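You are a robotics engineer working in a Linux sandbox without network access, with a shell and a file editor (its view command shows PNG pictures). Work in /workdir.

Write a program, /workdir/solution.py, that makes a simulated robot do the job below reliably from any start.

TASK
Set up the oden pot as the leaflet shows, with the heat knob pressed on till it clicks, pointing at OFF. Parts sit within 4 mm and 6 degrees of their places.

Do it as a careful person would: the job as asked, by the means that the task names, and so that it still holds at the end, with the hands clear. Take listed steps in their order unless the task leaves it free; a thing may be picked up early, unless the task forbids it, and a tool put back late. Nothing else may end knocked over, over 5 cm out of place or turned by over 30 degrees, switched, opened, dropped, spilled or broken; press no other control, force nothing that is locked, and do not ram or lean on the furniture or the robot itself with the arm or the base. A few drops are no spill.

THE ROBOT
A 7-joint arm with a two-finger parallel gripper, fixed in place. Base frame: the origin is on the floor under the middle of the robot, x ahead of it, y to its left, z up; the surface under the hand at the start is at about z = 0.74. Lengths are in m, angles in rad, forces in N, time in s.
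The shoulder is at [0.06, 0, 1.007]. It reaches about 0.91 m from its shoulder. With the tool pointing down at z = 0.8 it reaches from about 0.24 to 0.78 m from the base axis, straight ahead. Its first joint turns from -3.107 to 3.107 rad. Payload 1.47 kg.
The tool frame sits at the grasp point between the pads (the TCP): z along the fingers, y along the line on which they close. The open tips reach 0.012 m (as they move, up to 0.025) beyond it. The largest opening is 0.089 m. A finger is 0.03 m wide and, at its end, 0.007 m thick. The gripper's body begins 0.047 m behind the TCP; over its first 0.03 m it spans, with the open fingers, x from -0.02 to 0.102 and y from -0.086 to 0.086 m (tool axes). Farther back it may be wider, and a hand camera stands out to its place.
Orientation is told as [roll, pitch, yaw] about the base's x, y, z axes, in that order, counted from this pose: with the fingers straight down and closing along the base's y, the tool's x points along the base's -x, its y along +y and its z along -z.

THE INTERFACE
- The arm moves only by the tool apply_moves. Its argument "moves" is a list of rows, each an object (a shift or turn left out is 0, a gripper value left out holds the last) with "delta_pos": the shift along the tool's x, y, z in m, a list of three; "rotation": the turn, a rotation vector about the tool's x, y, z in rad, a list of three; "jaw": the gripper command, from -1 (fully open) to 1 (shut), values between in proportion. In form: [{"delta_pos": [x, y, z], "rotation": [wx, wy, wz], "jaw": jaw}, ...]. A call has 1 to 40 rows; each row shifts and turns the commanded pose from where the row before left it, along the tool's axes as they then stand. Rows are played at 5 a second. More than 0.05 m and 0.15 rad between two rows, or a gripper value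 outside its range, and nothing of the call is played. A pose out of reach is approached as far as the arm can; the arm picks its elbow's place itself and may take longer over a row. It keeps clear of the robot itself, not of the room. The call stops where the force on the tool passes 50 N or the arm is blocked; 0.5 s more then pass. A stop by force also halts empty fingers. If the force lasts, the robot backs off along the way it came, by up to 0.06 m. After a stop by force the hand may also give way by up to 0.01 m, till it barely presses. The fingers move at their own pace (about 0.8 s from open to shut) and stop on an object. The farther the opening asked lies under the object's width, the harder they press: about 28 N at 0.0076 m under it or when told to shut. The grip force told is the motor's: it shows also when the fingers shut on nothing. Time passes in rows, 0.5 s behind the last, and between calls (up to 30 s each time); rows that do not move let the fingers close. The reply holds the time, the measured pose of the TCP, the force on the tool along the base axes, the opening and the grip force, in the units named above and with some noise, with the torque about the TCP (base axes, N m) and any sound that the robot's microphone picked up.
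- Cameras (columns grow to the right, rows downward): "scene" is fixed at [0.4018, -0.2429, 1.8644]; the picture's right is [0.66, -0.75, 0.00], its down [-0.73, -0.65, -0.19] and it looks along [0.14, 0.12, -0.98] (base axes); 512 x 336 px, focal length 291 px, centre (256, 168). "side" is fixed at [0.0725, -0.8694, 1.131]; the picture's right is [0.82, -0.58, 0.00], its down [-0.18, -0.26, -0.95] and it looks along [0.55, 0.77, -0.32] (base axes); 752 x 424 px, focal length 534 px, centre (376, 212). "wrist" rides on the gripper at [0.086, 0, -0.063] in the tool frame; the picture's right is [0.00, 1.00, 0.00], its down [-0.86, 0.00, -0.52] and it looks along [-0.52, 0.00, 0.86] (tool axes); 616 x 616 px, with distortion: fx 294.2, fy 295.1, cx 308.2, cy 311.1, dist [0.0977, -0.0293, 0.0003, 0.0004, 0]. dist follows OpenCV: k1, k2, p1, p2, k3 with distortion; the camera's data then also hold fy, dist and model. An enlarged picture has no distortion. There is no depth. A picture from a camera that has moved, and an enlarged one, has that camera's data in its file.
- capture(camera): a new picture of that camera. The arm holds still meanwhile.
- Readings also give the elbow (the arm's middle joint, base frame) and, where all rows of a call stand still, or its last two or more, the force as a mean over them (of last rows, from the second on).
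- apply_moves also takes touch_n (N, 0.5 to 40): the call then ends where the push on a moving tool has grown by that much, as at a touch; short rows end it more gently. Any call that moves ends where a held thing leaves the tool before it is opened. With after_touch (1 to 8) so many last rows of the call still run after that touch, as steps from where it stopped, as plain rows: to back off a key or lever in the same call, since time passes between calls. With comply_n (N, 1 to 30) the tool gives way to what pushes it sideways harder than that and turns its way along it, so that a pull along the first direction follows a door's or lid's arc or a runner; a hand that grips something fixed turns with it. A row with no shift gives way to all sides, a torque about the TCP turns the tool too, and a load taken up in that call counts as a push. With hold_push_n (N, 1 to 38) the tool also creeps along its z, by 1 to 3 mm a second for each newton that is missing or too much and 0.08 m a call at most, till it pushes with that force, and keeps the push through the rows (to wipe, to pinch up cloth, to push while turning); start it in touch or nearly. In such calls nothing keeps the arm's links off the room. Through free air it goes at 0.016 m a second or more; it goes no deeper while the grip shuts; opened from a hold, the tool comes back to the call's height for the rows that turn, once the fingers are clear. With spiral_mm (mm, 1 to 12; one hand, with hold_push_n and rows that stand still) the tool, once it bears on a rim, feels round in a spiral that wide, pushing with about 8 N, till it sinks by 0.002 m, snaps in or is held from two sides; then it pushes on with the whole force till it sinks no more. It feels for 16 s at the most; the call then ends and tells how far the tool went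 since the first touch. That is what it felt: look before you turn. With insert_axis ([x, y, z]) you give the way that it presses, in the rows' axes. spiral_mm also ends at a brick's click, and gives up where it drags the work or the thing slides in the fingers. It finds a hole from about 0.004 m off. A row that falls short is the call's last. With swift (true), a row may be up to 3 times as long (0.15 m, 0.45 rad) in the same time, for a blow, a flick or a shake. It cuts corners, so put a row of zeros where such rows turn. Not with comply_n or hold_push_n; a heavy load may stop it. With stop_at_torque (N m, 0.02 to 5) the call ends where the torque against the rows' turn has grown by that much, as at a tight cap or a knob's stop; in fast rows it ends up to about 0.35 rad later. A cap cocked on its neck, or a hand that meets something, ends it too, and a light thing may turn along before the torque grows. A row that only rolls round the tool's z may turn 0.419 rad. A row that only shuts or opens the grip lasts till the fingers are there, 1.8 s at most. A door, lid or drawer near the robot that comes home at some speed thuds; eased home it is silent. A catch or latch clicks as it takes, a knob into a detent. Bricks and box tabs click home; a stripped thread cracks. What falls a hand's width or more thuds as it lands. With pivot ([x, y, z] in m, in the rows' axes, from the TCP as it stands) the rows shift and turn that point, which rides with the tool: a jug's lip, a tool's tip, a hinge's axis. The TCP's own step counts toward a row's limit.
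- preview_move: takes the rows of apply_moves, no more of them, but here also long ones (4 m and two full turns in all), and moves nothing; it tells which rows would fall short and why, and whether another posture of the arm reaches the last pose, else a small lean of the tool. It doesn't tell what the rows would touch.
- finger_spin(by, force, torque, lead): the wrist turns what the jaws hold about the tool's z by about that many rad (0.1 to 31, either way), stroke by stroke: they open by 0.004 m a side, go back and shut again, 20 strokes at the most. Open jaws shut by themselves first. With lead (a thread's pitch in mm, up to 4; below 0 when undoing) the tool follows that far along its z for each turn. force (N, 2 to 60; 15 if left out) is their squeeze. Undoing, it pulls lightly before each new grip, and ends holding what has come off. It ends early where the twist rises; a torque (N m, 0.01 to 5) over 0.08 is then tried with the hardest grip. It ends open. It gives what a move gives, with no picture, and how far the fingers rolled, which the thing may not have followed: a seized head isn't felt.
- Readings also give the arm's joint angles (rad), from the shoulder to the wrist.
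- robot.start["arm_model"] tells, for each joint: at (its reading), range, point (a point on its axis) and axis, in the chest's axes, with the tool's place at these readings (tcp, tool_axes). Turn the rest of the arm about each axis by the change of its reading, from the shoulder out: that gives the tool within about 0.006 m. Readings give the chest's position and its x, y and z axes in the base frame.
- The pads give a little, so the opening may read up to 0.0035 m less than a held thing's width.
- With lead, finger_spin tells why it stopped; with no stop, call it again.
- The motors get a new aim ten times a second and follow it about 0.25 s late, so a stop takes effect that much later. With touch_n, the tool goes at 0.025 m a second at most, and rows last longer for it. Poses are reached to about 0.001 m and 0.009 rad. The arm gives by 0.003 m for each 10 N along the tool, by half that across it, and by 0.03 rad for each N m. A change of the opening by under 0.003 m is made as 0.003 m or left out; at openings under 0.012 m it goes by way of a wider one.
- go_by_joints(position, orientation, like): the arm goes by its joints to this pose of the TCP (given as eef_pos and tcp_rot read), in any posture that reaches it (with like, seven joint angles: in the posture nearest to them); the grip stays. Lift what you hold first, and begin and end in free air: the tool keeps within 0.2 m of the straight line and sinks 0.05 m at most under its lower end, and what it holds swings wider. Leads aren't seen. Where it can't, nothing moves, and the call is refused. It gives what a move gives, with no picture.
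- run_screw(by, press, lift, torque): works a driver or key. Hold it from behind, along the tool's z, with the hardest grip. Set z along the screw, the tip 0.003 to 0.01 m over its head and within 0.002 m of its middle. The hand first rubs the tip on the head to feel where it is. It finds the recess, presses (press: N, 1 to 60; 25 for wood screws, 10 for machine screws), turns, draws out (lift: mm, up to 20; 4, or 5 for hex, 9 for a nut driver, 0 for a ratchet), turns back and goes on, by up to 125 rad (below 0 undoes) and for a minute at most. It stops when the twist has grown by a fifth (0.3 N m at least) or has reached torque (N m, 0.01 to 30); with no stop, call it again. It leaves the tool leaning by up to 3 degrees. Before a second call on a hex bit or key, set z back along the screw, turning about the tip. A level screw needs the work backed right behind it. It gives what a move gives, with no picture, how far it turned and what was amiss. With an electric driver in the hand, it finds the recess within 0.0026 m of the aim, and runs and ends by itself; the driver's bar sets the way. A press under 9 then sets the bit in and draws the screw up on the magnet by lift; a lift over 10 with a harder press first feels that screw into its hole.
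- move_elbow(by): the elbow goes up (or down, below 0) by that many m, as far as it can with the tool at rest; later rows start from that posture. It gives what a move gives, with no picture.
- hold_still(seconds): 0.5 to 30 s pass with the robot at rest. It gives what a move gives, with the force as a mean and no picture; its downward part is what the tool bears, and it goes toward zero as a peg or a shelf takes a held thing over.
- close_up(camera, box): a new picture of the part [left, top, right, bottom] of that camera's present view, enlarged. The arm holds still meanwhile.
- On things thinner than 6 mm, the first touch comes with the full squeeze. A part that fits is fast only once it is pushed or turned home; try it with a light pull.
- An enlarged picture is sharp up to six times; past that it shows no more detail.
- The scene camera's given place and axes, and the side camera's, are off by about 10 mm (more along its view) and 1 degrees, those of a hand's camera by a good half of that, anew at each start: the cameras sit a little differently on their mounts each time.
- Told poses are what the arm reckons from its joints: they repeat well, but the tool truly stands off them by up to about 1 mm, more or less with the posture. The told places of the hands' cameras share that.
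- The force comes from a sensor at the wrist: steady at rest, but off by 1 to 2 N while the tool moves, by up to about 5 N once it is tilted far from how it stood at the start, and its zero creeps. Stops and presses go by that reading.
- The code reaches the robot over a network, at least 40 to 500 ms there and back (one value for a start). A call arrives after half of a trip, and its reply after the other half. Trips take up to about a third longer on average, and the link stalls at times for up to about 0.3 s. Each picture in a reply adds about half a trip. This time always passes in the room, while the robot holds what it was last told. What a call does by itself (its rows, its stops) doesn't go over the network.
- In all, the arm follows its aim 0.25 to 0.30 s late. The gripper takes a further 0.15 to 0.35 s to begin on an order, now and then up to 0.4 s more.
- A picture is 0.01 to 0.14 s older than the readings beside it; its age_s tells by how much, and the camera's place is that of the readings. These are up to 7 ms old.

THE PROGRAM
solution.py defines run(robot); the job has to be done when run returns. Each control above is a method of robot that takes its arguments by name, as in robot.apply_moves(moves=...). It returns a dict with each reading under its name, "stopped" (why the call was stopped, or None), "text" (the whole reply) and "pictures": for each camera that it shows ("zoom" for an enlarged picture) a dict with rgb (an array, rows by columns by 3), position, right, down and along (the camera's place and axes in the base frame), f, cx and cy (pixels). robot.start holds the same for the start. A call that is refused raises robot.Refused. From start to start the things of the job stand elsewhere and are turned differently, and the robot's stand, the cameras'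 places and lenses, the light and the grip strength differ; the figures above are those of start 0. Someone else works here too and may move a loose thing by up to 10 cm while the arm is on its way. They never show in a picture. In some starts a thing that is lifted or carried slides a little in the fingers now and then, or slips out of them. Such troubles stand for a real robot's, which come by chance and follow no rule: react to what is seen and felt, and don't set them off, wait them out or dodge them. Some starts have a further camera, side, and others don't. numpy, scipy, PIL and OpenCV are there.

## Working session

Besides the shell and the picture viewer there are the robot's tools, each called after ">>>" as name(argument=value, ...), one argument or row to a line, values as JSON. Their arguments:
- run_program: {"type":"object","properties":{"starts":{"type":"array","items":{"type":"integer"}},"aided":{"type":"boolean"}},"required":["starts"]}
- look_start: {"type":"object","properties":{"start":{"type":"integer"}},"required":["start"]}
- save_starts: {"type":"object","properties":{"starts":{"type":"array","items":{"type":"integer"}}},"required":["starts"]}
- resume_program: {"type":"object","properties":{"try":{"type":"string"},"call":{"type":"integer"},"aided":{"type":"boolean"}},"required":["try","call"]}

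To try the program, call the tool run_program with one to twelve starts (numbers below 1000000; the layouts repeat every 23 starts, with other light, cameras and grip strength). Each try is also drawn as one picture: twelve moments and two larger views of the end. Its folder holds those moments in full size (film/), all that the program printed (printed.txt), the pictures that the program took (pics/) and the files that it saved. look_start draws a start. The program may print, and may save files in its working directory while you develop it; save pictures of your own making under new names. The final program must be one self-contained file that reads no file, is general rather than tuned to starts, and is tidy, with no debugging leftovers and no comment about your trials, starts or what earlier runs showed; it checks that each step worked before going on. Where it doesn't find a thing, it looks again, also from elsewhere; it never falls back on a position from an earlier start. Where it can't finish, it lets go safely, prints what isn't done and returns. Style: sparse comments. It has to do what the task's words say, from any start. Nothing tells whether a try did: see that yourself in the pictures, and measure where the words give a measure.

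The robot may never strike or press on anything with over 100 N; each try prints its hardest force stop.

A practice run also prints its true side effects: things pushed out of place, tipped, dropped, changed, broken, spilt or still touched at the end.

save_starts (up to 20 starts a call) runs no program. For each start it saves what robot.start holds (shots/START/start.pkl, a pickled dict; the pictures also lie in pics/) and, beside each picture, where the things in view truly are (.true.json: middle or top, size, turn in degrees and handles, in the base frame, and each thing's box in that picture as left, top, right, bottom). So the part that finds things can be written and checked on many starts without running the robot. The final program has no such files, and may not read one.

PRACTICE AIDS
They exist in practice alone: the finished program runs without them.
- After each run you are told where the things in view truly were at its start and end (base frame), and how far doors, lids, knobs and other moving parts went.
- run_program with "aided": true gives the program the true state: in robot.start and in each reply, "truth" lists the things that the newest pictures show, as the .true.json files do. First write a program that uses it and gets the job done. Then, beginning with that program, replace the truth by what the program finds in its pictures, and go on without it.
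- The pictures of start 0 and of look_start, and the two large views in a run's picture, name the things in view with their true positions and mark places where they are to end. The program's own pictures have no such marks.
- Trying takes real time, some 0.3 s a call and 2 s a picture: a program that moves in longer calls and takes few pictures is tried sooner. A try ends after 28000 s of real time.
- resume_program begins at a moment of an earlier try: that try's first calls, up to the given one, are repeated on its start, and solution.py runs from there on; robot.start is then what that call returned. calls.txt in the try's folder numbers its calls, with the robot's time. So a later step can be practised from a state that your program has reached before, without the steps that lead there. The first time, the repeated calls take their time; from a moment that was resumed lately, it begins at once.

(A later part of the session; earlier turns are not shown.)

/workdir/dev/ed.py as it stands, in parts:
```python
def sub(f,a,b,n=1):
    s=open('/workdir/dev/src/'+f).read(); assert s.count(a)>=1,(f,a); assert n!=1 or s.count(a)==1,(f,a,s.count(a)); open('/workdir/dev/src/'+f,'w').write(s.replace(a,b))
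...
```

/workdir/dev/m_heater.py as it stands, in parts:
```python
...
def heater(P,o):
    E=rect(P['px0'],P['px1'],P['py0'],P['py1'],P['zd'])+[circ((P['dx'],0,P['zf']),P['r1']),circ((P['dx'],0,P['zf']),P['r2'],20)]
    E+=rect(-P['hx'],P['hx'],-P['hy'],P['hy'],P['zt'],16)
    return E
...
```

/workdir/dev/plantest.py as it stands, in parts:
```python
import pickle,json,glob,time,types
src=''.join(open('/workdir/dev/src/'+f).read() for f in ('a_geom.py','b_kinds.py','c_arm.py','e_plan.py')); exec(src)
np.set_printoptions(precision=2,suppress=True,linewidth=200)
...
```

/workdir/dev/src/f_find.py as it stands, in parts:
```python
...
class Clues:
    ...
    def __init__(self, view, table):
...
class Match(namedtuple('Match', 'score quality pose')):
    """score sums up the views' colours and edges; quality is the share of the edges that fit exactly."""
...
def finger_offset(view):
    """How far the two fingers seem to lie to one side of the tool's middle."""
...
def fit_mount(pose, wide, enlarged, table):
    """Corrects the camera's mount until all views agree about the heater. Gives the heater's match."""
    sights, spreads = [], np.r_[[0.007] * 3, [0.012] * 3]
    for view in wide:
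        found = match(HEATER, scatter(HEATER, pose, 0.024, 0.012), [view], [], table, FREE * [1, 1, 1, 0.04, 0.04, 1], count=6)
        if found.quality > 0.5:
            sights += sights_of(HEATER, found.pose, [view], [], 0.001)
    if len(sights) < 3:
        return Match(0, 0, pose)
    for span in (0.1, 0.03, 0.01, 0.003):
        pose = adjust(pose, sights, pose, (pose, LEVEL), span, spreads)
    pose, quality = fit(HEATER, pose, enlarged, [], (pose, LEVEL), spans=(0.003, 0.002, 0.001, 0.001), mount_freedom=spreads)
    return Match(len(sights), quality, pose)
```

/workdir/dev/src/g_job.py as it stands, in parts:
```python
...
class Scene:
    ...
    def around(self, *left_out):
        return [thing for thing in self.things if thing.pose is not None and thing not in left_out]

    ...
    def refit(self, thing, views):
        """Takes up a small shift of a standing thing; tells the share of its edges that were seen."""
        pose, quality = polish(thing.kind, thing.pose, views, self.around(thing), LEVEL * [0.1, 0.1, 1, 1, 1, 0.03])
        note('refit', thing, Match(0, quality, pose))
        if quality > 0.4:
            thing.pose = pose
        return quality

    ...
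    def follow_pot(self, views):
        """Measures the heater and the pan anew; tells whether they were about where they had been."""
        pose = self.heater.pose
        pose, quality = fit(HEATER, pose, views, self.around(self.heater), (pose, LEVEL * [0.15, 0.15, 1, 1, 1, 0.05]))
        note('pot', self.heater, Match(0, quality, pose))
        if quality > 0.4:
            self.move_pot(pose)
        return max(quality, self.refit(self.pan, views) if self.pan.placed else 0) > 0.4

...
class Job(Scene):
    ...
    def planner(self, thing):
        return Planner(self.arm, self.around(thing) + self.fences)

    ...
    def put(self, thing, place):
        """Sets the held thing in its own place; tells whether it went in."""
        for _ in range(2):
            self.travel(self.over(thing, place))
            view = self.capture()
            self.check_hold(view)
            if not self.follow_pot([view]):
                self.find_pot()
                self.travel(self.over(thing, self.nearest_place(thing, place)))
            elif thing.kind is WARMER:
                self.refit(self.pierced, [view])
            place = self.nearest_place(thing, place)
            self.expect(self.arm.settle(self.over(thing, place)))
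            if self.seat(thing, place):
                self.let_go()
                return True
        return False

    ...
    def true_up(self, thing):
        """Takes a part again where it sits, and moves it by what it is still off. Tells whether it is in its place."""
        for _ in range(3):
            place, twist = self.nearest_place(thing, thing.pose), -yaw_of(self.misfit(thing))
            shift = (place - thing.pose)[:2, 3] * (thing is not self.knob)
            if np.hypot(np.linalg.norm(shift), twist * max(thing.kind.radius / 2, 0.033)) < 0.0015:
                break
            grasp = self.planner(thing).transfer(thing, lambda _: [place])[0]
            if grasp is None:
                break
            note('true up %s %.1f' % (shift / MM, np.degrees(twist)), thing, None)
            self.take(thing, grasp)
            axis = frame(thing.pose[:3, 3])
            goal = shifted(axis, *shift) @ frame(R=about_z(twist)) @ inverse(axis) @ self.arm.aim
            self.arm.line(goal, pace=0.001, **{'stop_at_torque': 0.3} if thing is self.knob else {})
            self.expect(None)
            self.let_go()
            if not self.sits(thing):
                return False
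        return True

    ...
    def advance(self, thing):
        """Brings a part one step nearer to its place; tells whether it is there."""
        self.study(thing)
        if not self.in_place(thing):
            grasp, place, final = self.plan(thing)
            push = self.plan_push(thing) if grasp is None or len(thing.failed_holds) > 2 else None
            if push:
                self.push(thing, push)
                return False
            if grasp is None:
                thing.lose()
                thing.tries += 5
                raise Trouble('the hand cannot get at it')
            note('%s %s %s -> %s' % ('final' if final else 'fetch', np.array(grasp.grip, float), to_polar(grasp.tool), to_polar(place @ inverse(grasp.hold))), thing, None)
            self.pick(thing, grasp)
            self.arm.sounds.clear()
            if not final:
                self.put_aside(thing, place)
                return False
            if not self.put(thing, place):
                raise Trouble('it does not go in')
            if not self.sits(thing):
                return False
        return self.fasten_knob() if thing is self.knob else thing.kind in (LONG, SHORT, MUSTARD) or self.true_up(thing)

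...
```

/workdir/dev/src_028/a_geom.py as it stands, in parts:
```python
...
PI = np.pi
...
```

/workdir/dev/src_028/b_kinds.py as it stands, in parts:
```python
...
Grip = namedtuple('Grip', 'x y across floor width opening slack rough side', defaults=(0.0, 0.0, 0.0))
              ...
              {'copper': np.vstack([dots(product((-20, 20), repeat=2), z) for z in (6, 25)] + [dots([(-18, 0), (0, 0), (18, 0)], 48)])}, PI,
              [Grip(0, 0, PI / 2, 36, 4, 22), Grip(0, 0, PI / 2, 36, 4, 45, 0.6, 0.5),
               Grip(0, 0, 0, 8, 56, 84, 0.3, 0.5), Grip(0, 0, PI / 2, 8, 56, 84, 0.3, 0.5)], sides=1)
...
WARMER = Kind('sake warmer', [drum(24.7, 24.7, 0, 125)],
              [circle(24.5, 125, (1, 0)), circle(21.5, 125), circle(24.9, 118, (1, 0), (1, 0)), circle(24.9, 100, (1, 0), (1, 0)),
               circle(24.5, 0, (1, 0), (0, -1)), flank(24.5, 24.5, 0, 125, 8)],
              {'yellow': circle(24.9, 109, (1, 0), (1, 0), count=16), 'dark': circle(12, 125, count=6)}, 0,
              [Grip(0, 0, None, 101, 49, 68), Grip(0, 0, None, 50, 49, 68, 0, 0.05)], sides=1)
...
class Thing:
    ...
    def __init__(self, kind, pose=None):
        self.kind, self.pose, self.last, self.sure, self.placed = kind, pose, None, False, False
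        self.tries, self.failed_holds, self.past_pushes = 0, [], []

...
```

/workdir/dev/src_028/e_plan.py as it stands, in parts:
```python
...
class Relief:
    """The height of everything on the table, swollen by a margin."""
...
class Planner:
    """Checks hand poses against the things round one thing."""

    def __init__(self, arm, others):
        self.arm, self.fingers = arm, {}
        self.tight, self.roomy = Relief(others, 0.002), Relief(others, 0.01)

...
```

```bash
cd /workdir/dev; python - <<'E'
from ed import *
f='g_job.py'
sub('f_find.py','''mount_freedom=spreads)
    return Match(len(sights), quality, pose)''','''mount_freedom=spreads)
    # This swings the line of sight onto the fingers, about a point as far off as the heater was.
    wide[0].mount += np.clip(np.median([finger_offset(view) for view in wide]), -0.0015, 0.0015) * np.array([-1.6, 0, 0, 0, 5.3, 0])
    return Match(len(sights), quality, pose)''')
sub(f,'''        """Measures the heater and the pan anew; tells whether they were about where they had been."""
        pose = self.heater.pose
''','''        """Measures the heater anew, and the part that guides the next ones; tells whether they were where they had been."""
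        pose, guide = self.heater.pose, self.pierced if self.plain.placed else self.pan
''')
sub(f,"self.refit(self.pan, views) if self.pan.placed else 0","self.refit(guide, views) if guide.placed else 0")
sub(f,'''            elif thing.kind is WARMER:
                self.refit(self.pierced, [view])
''','')
sub(f,"0.033)) < 0.0015:","0.03)) < 0.0013:")
sub(f,"return Planner(self.arm, self.around(thing) + self.fences)","return Planner(self.arm, self.around(thing) + self.fences, 0 if thing.cramped else 0.002)")
sub(f,'''                thing.tries += 5
''','''                thing.tries, thing.cramped = thing.tries + 4, True
''')
sub('e_plan.py',"def __init__(self, arm, others):","def __init__(self, arm, others, margin):")
sub('e_plan.py',"Relief(others, 0.002), Relief(others, 0.01)","Relief(others, margin), Relief(others, 0.01)")
sub('b_kinds.py',"self.tries, self.failed_holds, self.past_pushes = 0, [], []","self.tries, self.cramped, self.failed_holds, self.past_pushes = 0, False, [], []")
sub('b_kinds.py',"[Grip(0, 0, PI / 2, 36, 4, 22), Grip(0, 0, PI / 2, 36, 4, 45, 0.6, 0.5),","[Grip(0, 0, PI / 2, 36, 4, 22), Grip(0, 0, PI / 2, 40, 4, 14), Grip(0, 0, PI / 2, 36, 4, 45, 0.6, 0.5),")
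E
grep -n "Planner(" src/*.py; sh build.sh; sed -n 1,30p plantest.py
```

```text
src/g_job.py:474:        return Planner(self.arm, self.around(thing) + self.fences, 0 if thing.cramped else 0.002)
import pickle,json,glob,time,types
src=''.join(open('/workdir/dev/src/'+f).read() for f in ('a_geom.py','b_kinds.py','c_arm.py','e_plan.py')); exec(src)
np.set_printoptions(precision=2,suppress=True,linewidth=200)
K={k.name:k for k in (HEATER,STAND,KNOB,PAN,LONG,SHORT,BASKET,PIERCED,PLAIN,WARMER,MUSTARD)}; K['oden heater']=HEATER
def layout(i):
    T={}
    for f in glob.glob(f'/workdir/shots/{i}/pics/*.true.json'):
        j=json.load(open(f)); j=j['things'] if isinstance(j,dict) else j
        for t in j: T[t['name'],tuple(t['centre'])]=t
    return [Thing(K[t['name']],upright(*t['centre'][:2],TABLE+K[t['name']].foot,np.radians(t['yaw']))) for t in T.values()]
if __name__=='__main__':
  for i in range(23):
    s=pickle.load(open(f'/workdir/shots/{i}/start.pkl','rb')); arm=Arm(types.SimpleNamespace(start=s)); W=layout(i)
    H=[t for t in W if t.kind is HEATER][0].pose; out=[]; t0=time.time()
    for k,(x,y,z,a) in ((KNOB,(119,-45,71,0)),(PAN,(-31,0,24,0)),(LONG,(-31,0,27.5,0)),(SHORT,(5,0,27.5,PI/2)),(SHORT,(-67,0,27.5,PI/2)),(BASKET,(41.5,-39.5,27.5,0)),(PIERCED,(-86.5,0,89,0)),(PLAIN,(24.5,0,89,0)),(WARMER,(-103,39.5,27.5,0)),(MUSTARD,(119,42,70,0))):
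        c=[t for t in W if t.kind is k and not t.placed]
        if not c: out.append('?'); continue
        t=c[0]; goal=H@upright(x*MM,y*MM,z*MM,a); P=Planner(arm,[o for o in W if o is not t])
        g,p=P.transfer(t,lambda g:variants(k,goal)); tag=''
        if g is None:
            tag='R'; g=next((g for g in grasps(t,True) if P.strain(g.tool,g.grip) is not None),None)
        out.append('%s:%s'%(k.name[:3],'NONE' if g is None else tag+'%.1f'%g.cost+('' if k not in(LONG,SHORT) else '(%d,%.2f)'%(g.grip.x,np.hypot(*to_polar(g.tool)[3:5])))))
        t.pose=goal; t.placed=True
    print(i,' '.join(out),'%.1fs'%(time.time()-t0))
```

>>> run_program(
  starts=[236,239,240,241,242,243],
  aided=true,
)

```text
start 236: the program ran to its end; ended at 648 s after 423 calls; force stops 0; side effects: none; picture: runs/030_start236/film.png
truly, at the start (base frame, m): oden heater middle [0.504, -0.062, 0.781], turned -9.0 degrees; inner pan middle [0.434, 0.267, 0.775], turned -22.0 degrees; long divider middle [0.739, 0.216, 0.778], turned -73.0 degrees; short divider middle [0.67, 0.195, 0.778], turned -73.0 degrees; short divider middle [0.705, 0.206, 0.778], turned -73.0 degrees; tofu basket middle [0.379, -0.504, 0.768], turned 105.0 degrees; pierced lid middle [0.345, -0.298, 0.758], turned 106.0 degrees; plain lid middle [0.605, -0.376, 0.758], turned -35.0 degrees; sake warmer middle [0.771, -0.353, 0.802], turned 97.0 degrees; mustard pot middle [0.593, -0.566, 0.767], turned -82.0 degrees; heat knob middle [0.474, -0.524, 0.75], turned 67.0 degrees; divider stand middle [0.703, 0.205, 0.752], turned -73.0 degrees
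truly, at the end (base frame, m): oden heater middle [0.503, -0.062, 0.781], turned -9.0 degrees; inner pan middle [0.473, -0.057, 0.799], turned -9.0 degrees; long divider middle [0.474, -0.057, 0.796], turned 171.0 degrees; short divider middle [0.438, -0.052, 0.796], turned -99.0 degrees; short divider middle [0.509, -0.063, 0.796], turned -99.0 degrees; tofu basket middle [0.539, -0.107, 0.796], turned 171.0 degrees; pierced lid middle [0.418, -0.049, 0.847], turned -9.0 degrees; plain lid middle [0.529, -0.066, 0.847], turned -9.0 degrees; sake warmer middle [0.409, -0.008, 0.83], turned 57.0 degrees; mustard pot middle [0.628, -0.041, 0.837], turned -33.0 degrees; heat knob middle [0.613, -0.126, 0.821], turned -9.0 degrees
real 720 cpu 76 calls 423 MB 384

start 239: the simulator could not run this start; take another

start 240: the program ran to its end; ended at 616 s after 397 calls; force stops 0; side effects: none; picture: runs/030_start240/film.png
truly, at the start (base frame, m): oden heater middle [0.507, -0.098, 0.781], turned -87.0 degrees; inner pan middle [0.492, 0.233, 0.775], turned -143.0 degrees; long divider middle [0.751, 0.211, 0.778], turned -76.0 degrees; short divider middle [0.681, 0.194, 0.778], turned -76.0 degrees; short divider middle [0.716, 0.202, 0.778], turned -76.0 degrees; tofu basket middle [0.368, -0.536, 0.768], turned 144.0 degrees; pierced lid middle [0.392, -0.354, 0.758], turned -109.0 degrees; plain lid middle [0.717, -0.382, 0.758], turned -84.0 degrees; sake warmer middle [0.747, 0.023, 0.802], turned 86.0 degrees; mustard pot middle [0.559, -0.472, 0.767], turned -23.0 degrees; heat knob middle [0.494, -0.558, 0.75], turned 171.0 degrees
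truly, at the end (base frame, m): oden heater middle [0.507, -0.098, 0.781], turned -87.0 degrees; inner pan middle [0.506, -0.066, 0.799], turned 93.0 degrees; long divider middle [0.506, -0.066, 0.796], turned 93.0 degrees; short divider middle [0.504, -0.03, 0.796], turned -177.0 degrees; short divider middle [0.507, -0.102, 0.796], turned -178.0 degrees; tofu basket middle [0.47, -0.142, 0.796], turned 93.0 degrees; pierced lid middle [0.504, -0.009, 0.847], turned -88.0 degrees; plain lid middle [0.509, -0.124, 0.847], turned -87.0 degrees; sake warmer middle [0.543, 0.008, 0.83], turned 83.0 degrees; mustard pot middle [0.555, -0.215, 0.837], turned -57.0 degrees; heat knob middle [0.468, -0.219, 0.821], turned -86.0 degrees
real 678 cpu 76 calls 397 MB 399; 268/72 pierced lid: TROUBLE it has been moved

start 241: the program ran to its end; ended at 1255 s after 685 calls; force stops 0; side effects: none; picture: runs/030_start241/film.png
truly, at the start (base frame, m): oden heater middle [0.496, -0.081, 0.781], turned -170.0 degrees; inner pan middle [0.475, 0.184, 0.775], turned -17.0 degrees; long divider middle [0.728, 0.191, 0.778], turned -100.0 degrees; short divider middle [0.657, 0.203, 0.778], turned -100.0 degrees; short divider middle [0.692, 0.197, 0.778], turned -100.0 degrees; tofu basket middle [0.756, -0.242, 0.768], turned 16.0 degrees; pierced lid middle [0.501, -0.358, 0.758], turned -29.0 degrees; plain lid middle [0.734, -0.467, 0.758], turned -6.0 degrees; sake warmer middle [0.333, -0.259, 0.802], turned 149.0 degrees; mustard pot middle [0.483, -0.578, 0.767], turned 101.0 degrees; heat knob middle [0.433, -0.507, 0.75], turned 149.0 degrees
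truly, at the end (base frame, m): oden heater middle [0.496, -0.081, 0.781], turned -170.0 degrees; inner pan middle [0.528, -0.073, 0.799], turned 10.0 degrees; long divider middle [0.528, -0.073, 0.796], turned -170.0 degrees; short divider middle [0.564, -0.066, 0.796], turned 100.0 degrees; short divider middle [0.492, -0.08, 0.796], turned 100.0 degrees; tofu basket middle [0.449, -0.046, 0.796], turned 10.0 degrees; pierced lid middle [0.583, -0.065, 0.847], turned -170.0 degrees; plain lid middle [0.471, -0.081, 0.847], turned 10.0 degrees; sake warmer middle [0.605, -0.101, 0.83], turned -79.0 degrees; mustard pot middle [0.387, -0.144, 0.837], turned 169.0 degrees; heat knob middle [0.371, -0.057, 0.821], turned -170.0 degrees
real 1226 cpu 150 calls 685 MB 391; 358/85 pierced lid: TROUBLE it has been moved; 410/99 plain lid: TROUBLE it slipped out of the fingers; 466/112 sake warmer: TROUBLE it slipped out of the fingers; 527/125 sake warmer: TROUBLE it slipped out of the fingers

start 242: the program ran to its end; ended at 592 s after 387 calls; force stops 0; side effects: none; picture: runs/030_start242/film.png
truly, at the start (base frame, m): oden heater middle [0.474, -0.054, 0.781], turned 26.0 degrees; inner pan middle [0.491, 0.268, 0.775], turned -89.0 degrees; long divider middle [0.75, 0.211, 0.778], turned -113.0 degrees; short divider middle [0.683, 0.239, 0.778], turned -113.0 degrees; short divider middle [0.716, 0.225, 0.778], turned -113.0 degrees; tofu basket middle [0.806, -0.438, 0.768], turned -36.0 degrees; pierced lid middle [0.385, -0.33, 0.758], turned -57.0 degrees; plain lid middle [0.65, -0.348, 0.758], turned -1.0 degrees; sake warmer middle [0.703, -0.115, 0.802], turned -106.0 degrees; mustard pot middle [0.769, -0.261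, 0.767], turned 149.0 degrees; heat knob middle [0.474, -0.475, 0.75], turned -150.0 degrees
truly, at the end (base frame, m): oden heater middle [0.474, -0.054, 0.781], turned 26.0 degrees; inner pan middle [0.447, -0.067, 0.799], turned -154.0 degrees; long divider middle [0.447, -0.067, 0.796], turned -154.0 degrees; short divider middle [0.414, -0.083, 0.796], turned 116.0 degrees; short divider middle [0.48, -0.051, 0.796], turned 116.0 degrees; tofu basket middle [0.529, -0.072, 0.796], turned 26.0 degrees; pierced lid middle [0.397, -0.093, 0.847], turned 27.0 degrees; plain lid middle [0.496, -0.042, 0.847], turned 26.0 degrees; sake warmer middle [0.364, -0.065, 0.83], turned 141.0 degrees; mustard pot middle [0.563, 0.036, 0.837], turned -165.0 degrees; heat knob middle [0.6, -0.043, 0.821], turned 25.0 degrees
real 666 cpu 73 calls 387 MB 345

start 243: the program ran to its end; ended at 528 s after 334 calls; force stops 0; side effects: none; picture: runs/030_start243/film.png
truly, at the start (base frame, m): oden heater middle [0.505, -0.01, 0.781], turned -92.0 degrees; inner pan middle [0.477, 0.35, 0.775], turned -141.0 degrees; long divider middle [0.763, 0.177, 0.778], turned -98.0 degrees; short divider middle [0.691, 0.188, 0.778], turned -98.0 degrees; short divider middle [0.727, 0.182, 0.778], turned -98.0 degrees; tofu basket middle [0.551, -0.249, 0.768], turned 127.0 degrees; pierced lid middle [0.353, -0.374, 0.758], turned 143.0 degrees; plain lid middle [0.709, -0.307, 0.758], turned -107.0 degrees; sake warmer middle [0.705, -0.046, 0.802], turned -65.0 degrees; mustard pot middle [0.537, -0.447, 0.767], turned 28.0 degrees; heat knob middle [0.615, -0.52, 0.75], turned 57.0 degrees
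truly, at the end (base frame, m): oden heater middle [0.505, -0.01, 0.781], turned -92.0 degrees; inner pan middle [0.508, 0.021, 0.799], turned -91.0 degrees; long divider middle [0.508, 0.022, 0.796], turned -91.0 degrees; short divider middle [0.508, 0.058, 0.796], turned 179.0 degrees; short divider middle [0.507, -0.015, 0.796], turned 179.0 degrees; tofu basket middle [0.466, -0.051, 0.796], turned 89.0 degrees; pierced lid middle [0.509, 0.078, 0.847], turned -92.0 degrees; plain lid middle [0.506, -0.034, 0.847], turned -91.0 degrees; sake warmer middle [0.549, 0.093, 0.83], turned -63.0 degrees; mustard pot middle [0.544, -0.13, 0.837], turned -26.0 degrees; heat knob middle [0.457, -0.127, 0.821], turned -91.0 degrees; divider stand middle [0.727, 0.182, 0.752], turned -99.0 degrees
real 606 cpu 67 calls 334 MB 386
```

```bash
cd /workdir/dev; rm -rf ../runs/030_start239; python chk.py 030; python er.py 030; df -h /workdir | tail -1
```

```text
030_start236 OK worst (2.4, 'sake warmer') (0.0, 'tofu basket') snap maxF 31
     112/30 inner pan: spiral [ 1.35 1.84 -1.25] t: 196.6 eef_pos: [0.4634, -0.135, 0.8356] tcp_rot: [-0.007, 0.004, 3.006] force: [2.2, 0.5, 1.9] mean for
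     136/39 inner pan: measure free s2.22 q0.81 moved [-2.2 -1.5 0.5] err [ 0.3 -1. 0. ] y-0.2 t0/0
     256/67 tofu basket: true up [0.1 2.29] -0.1
     299/78 pierced lid: true up [-1.66 1.69] 0.4
     374/96 sake warmer: true up [-0.03 2.29] -0.0
030_start240 OK worst (2.4, 'pierced lid') (1.0, 'short divider') snap maxF 28
     113/31 inner pan: true up [ 0.49 -1.21] -0.3
     192/49 short divider: check free 0.83 s0.00 q0.92 moved [ 3.7 0.7 -0.5] err [ 4.5 0.8 -0.5] y-0.5 t0/0 <<<
     205/55 short divider: measure free s2.01 q0.86 moved [-4.1 -0.5 -0. ] err [ 0.4 0.3 -0.5] y-0.5 t0/0
     268/72 pierced lid: confirm s0.00 q0.03 moved [ 0.5 -0.1 0. ] err [-36.6 52.9 0. ] y-3.4 t0/0 <<<
     268/72 pierced lid: TROUBLE it has been moved
     326/86 plain lid: true up [-0.44 -1.23] 0.3
030_start241 FAIL(10) ['plain lid d4 z0 y0 t0'] worst (4.4, 'plain lid') (0.0, 'tofu basket') snap maxF 19
     245/62 short divider: measure free s2.17 q0.84 moved [ 0. 0. -0.6] err [-0.4 -0.9 -0.5] y0.0 t0/0
     276/69 tofu basket: true up [-1.77 0.25] -0.4
     297/75 pierced lid: fetch [ 0. 0. 1.57 17. 12. 35. 0. 0. 0. ] [ 0.57 -0.68 0.78 -0. -0. 0.18] -> [ 0.57 -0.66 0.78 0. 0. 0.66]
     341/81 pierced lid: spiral [-3.76 4.72 -0.43] t: 610.6 eef_pos: [0.5793, -0.0619, 0.8713] tcp_rot: [-0.002, 0.012, -2.969] force: [-2.3, -6.2, 5.6] me
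     352/84 pierced lid: check free 0.58 s0.00 q0.58 moved [ 1.2 -5.7 0.8] err [ 1.8 -5.7 0. ] y-0.0 t0/0 <<<
     352/84 pierced lid: true up [1.34 1.56] -0.2
     358/85 pierced lid: confirm s0.00 q0.32 moved [-0.9 -0.2 0.1] err [ 0.9 -5.9 0.1] y-0.0 t0/0 <<<
     358/85 pierced lid: TROUBLE it has been moved
     371/91 pierced lid: measure free s3.00 q0.89 moved [ 0.6 -0.2 0.2] err [ 0.3 -0.1 0.2] y-0.1 t0/0
     400/98 plain lid: fetch [ 0. 0. 1.57 17. 12. 35. 0. 0. 0. ] [ 0.81 -0.61 0.79 0.24 -0.44 0.51] -> [ 0.65 -0.61 0.79 0.29 -0.41 0.61]
      !! 410 apply_moves None stopped in row 8: the held thing left the tool; the commanded pose is now the measured one
     410/99 plain lid: TROUBLE it slipped out of the fingers
     423/102 plain lid: find fallen s4.28 q0.84 err [-0.1 -0.4 0. ] y0.1 t0/0
      !! 466 apply_moves thud stopped in row 7: the held thing left the tool; the commanded pose is now the measured one
     466/112 sake warmer: TROUBLE it slipped out of the fingers
     479/115 sake warmer: find s0.02 q0.39 err [559.3 420.9 37.5] y0.0 t0/90 <<<
     479/115 sake warmer: find fallen s1.47 q0.69 err [-0.5 -0.7 -0.7] y0.0 t90/90
     495/121 sake warmer: measure free s2.03 q0.75 moved [0.5 0.5 0.4] err [ 0.1 -0.2 -0.3] y0.0 t90/90
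     495/121 sake warmer: fetch [ 0. 0. nan 101. 49. 68. 0. 0. 0.] [ 0.48 -1.18 0.78 0.5 0.45 -0.84] -> [ 0.47 -1. 0.87 -0.8 -0.41 -1.1 ]
     505/122 sake warmer: hold s0.00 q0.87 moved [-0.5 -1. -0. ] err [ 1.7 3.6 -0.3] y-0.0 t1/4 <<<
      !! 527 apply_moves thud stopped in row 17: the held thing left the tool; the commanded pose is now the measured one
     527/125 sake warmer: TROUBLE it slipped out of the fingers
     538/128 sake warmer: find s0.10 q0.35 err [409.5 265. 38.5] y0.0 t0/90 <<<
     538/128 sake warmer: find fallen s0.50 q0.74 err [0.4 0.1 0.6] y-0.0 t90/90
     554/132 sake warmer: find s-0.38 q0.34 err [469.4 305.3 38.5] y-0.0 t0/90 <<<
     554/132 sake warmer: find fallen s0.88 q0.80 err [0.3 0. 0.4] y0.0 t90/90
     567/135 sake warmer: find s-0.05 q0.48 err [428.5 360.2 38.5] y0.0 t0/90 <<<
     567/135 sake warmer: find fallen s0.73 q0.82 err [-0.1 -6.3 -4.6] y0.0 t91/90 <<<
     579/138 sake warmer: find s0.05 q0.28 err [-248.1 932.9 38.5] y0.0 t0/90 <<<
     579/138 sake warmer: find fallen s0.93 q0.78 err [-0. -0.1 0.3] y-0.0 t90/90
     592/144 sake warmer: measure free s2.09 q0.75 moved [ 0.2 -0. 0.3] err [ 0.2 -0.4 0.6] y0.0 t90/90
     592/144 sake warmer: fetch [ 0. 0. nan 101. 49. 68. 0. 0. 0.] [ 0.63 -1. 0.78 0.06 -0.04 1.03] -> [ 0.6 -0.99 0.86 -1.5 0.11 1.49]
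     636/151 plain lid: refit s0.00 q0.56 moved [-0.8 0.6 -0. ] err [ 1. -3.3 0. ] y0.2 t0/0 <<<
     637/152 sake warmer: true up [-2.87 -0.46] -0.0
030_start242 OK worst (1.6, 'pierced lid') (1.0, 'pierced lid') snap maxF 25
     204/54 tofu basket: fetch [ 0. 0. 1.57 40. 4. 14. 0. 0. 0. ] [ 0.85 -0.53 0.81 -0.07 -0.7 -0.11] -> [ 0.65 -0.79 0.81 0.27 -0.65 0.39]
     337/84 sake warmer: true up [0.9 1.2] -0.0
030_start243 OK worst (2.3, 'plain lid') (1.0, 'tofu basket') snap maxF 25
             heat knob    inner pan    long divide  tofu basket  pierced lid  plain lid    sake warmer  mustard pot 
030/236  true   0.1  0.1     0.6 -0.0     1.6  0.1     1.7  1.0     1.3 -1.3     1.0  0.4     2.0 -1.6     0.8 -0.6  
         bel    0.0  0.1     0.8  0.7     0.1 -1.1    -0.3 -0.1     0.4 -2.1     0.3 -0.2    -0.2 -2.2     0.6 -0.4  
030/240  true   0.1  0.6    -1.0  0.4    -1.0  0.4     1.0  0.4    -1.7  1.0     0.8  0.8    -0.7  1.5     0.1  0.7  
         bel    0.1  0.2     1.1 -0.3    -1.1 -0.7     0.1 -0.4    -1.5  0.8     0.6 -0.1    -1.2  1.0     0.2  0.5  
030/241  true   0.1  0.2    -1.9 -2.5    -1.9 -2.5    -0.9 -3.1    -1.2 -1.0    -0.7 -4.2    -0.4 -1.1    -0.9  1.6  
         bel    0.1  0.3    -1.8 -1.1    -0.9  1.5    -2.2 -2.6    -2.0 -1.7    -1.3 -3.8    -1.0 -1.5    -1.0  0.7  
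030/242  true  -0.9 -0.4     1.0  0.2     1.0  0.2     0.2 -0.9     1.0 -1.3    -0.3  1.1    -0.1 -0.9     0.5 -0.2  
         bel    0.1  0.3     1.3 -0.4     2.0 -0.3    -0.3  0.2     0.8 -0.9     0.1  1.3    -0.7 -1.5     1.2 -0.1  
030/243  true  -0.5  0.7    -0.1  2.0    -1.1  2.0     0.9  1.7    -0.8  1.2    -1.3  1.8    -0.7  1.4    -0.3  0.8  
         bel    0.2  0.4     0.0  1.4    -0.5  0.9     1.0  1.1    -0.6  0.5    -0.3  0.5    -0.5  0.7    -0.1 -0.4  
mean true [-0.2  0.2 -0.3  0.  -0.3  0.1  0.6 -0.2 -0.3 -0.3 -0.1 -0.   0.  -0.2  0.   0.5]
mean diff [ 0.3  0.   0.6  0.1  0.2  0.  -0.9 -0.2 -0.3 -0.4 -0.  -0.4 -0.8 -0.5  0.2 -0.4]
sd diff [0.5 0.4 0.8 0.8 0.9 2.  0.7 0.9 0.5 0.4 0.7 0.6 0.8 0.1 0.3 0.6]
/dev/vda        252G  4.0G   78G   5% /
```

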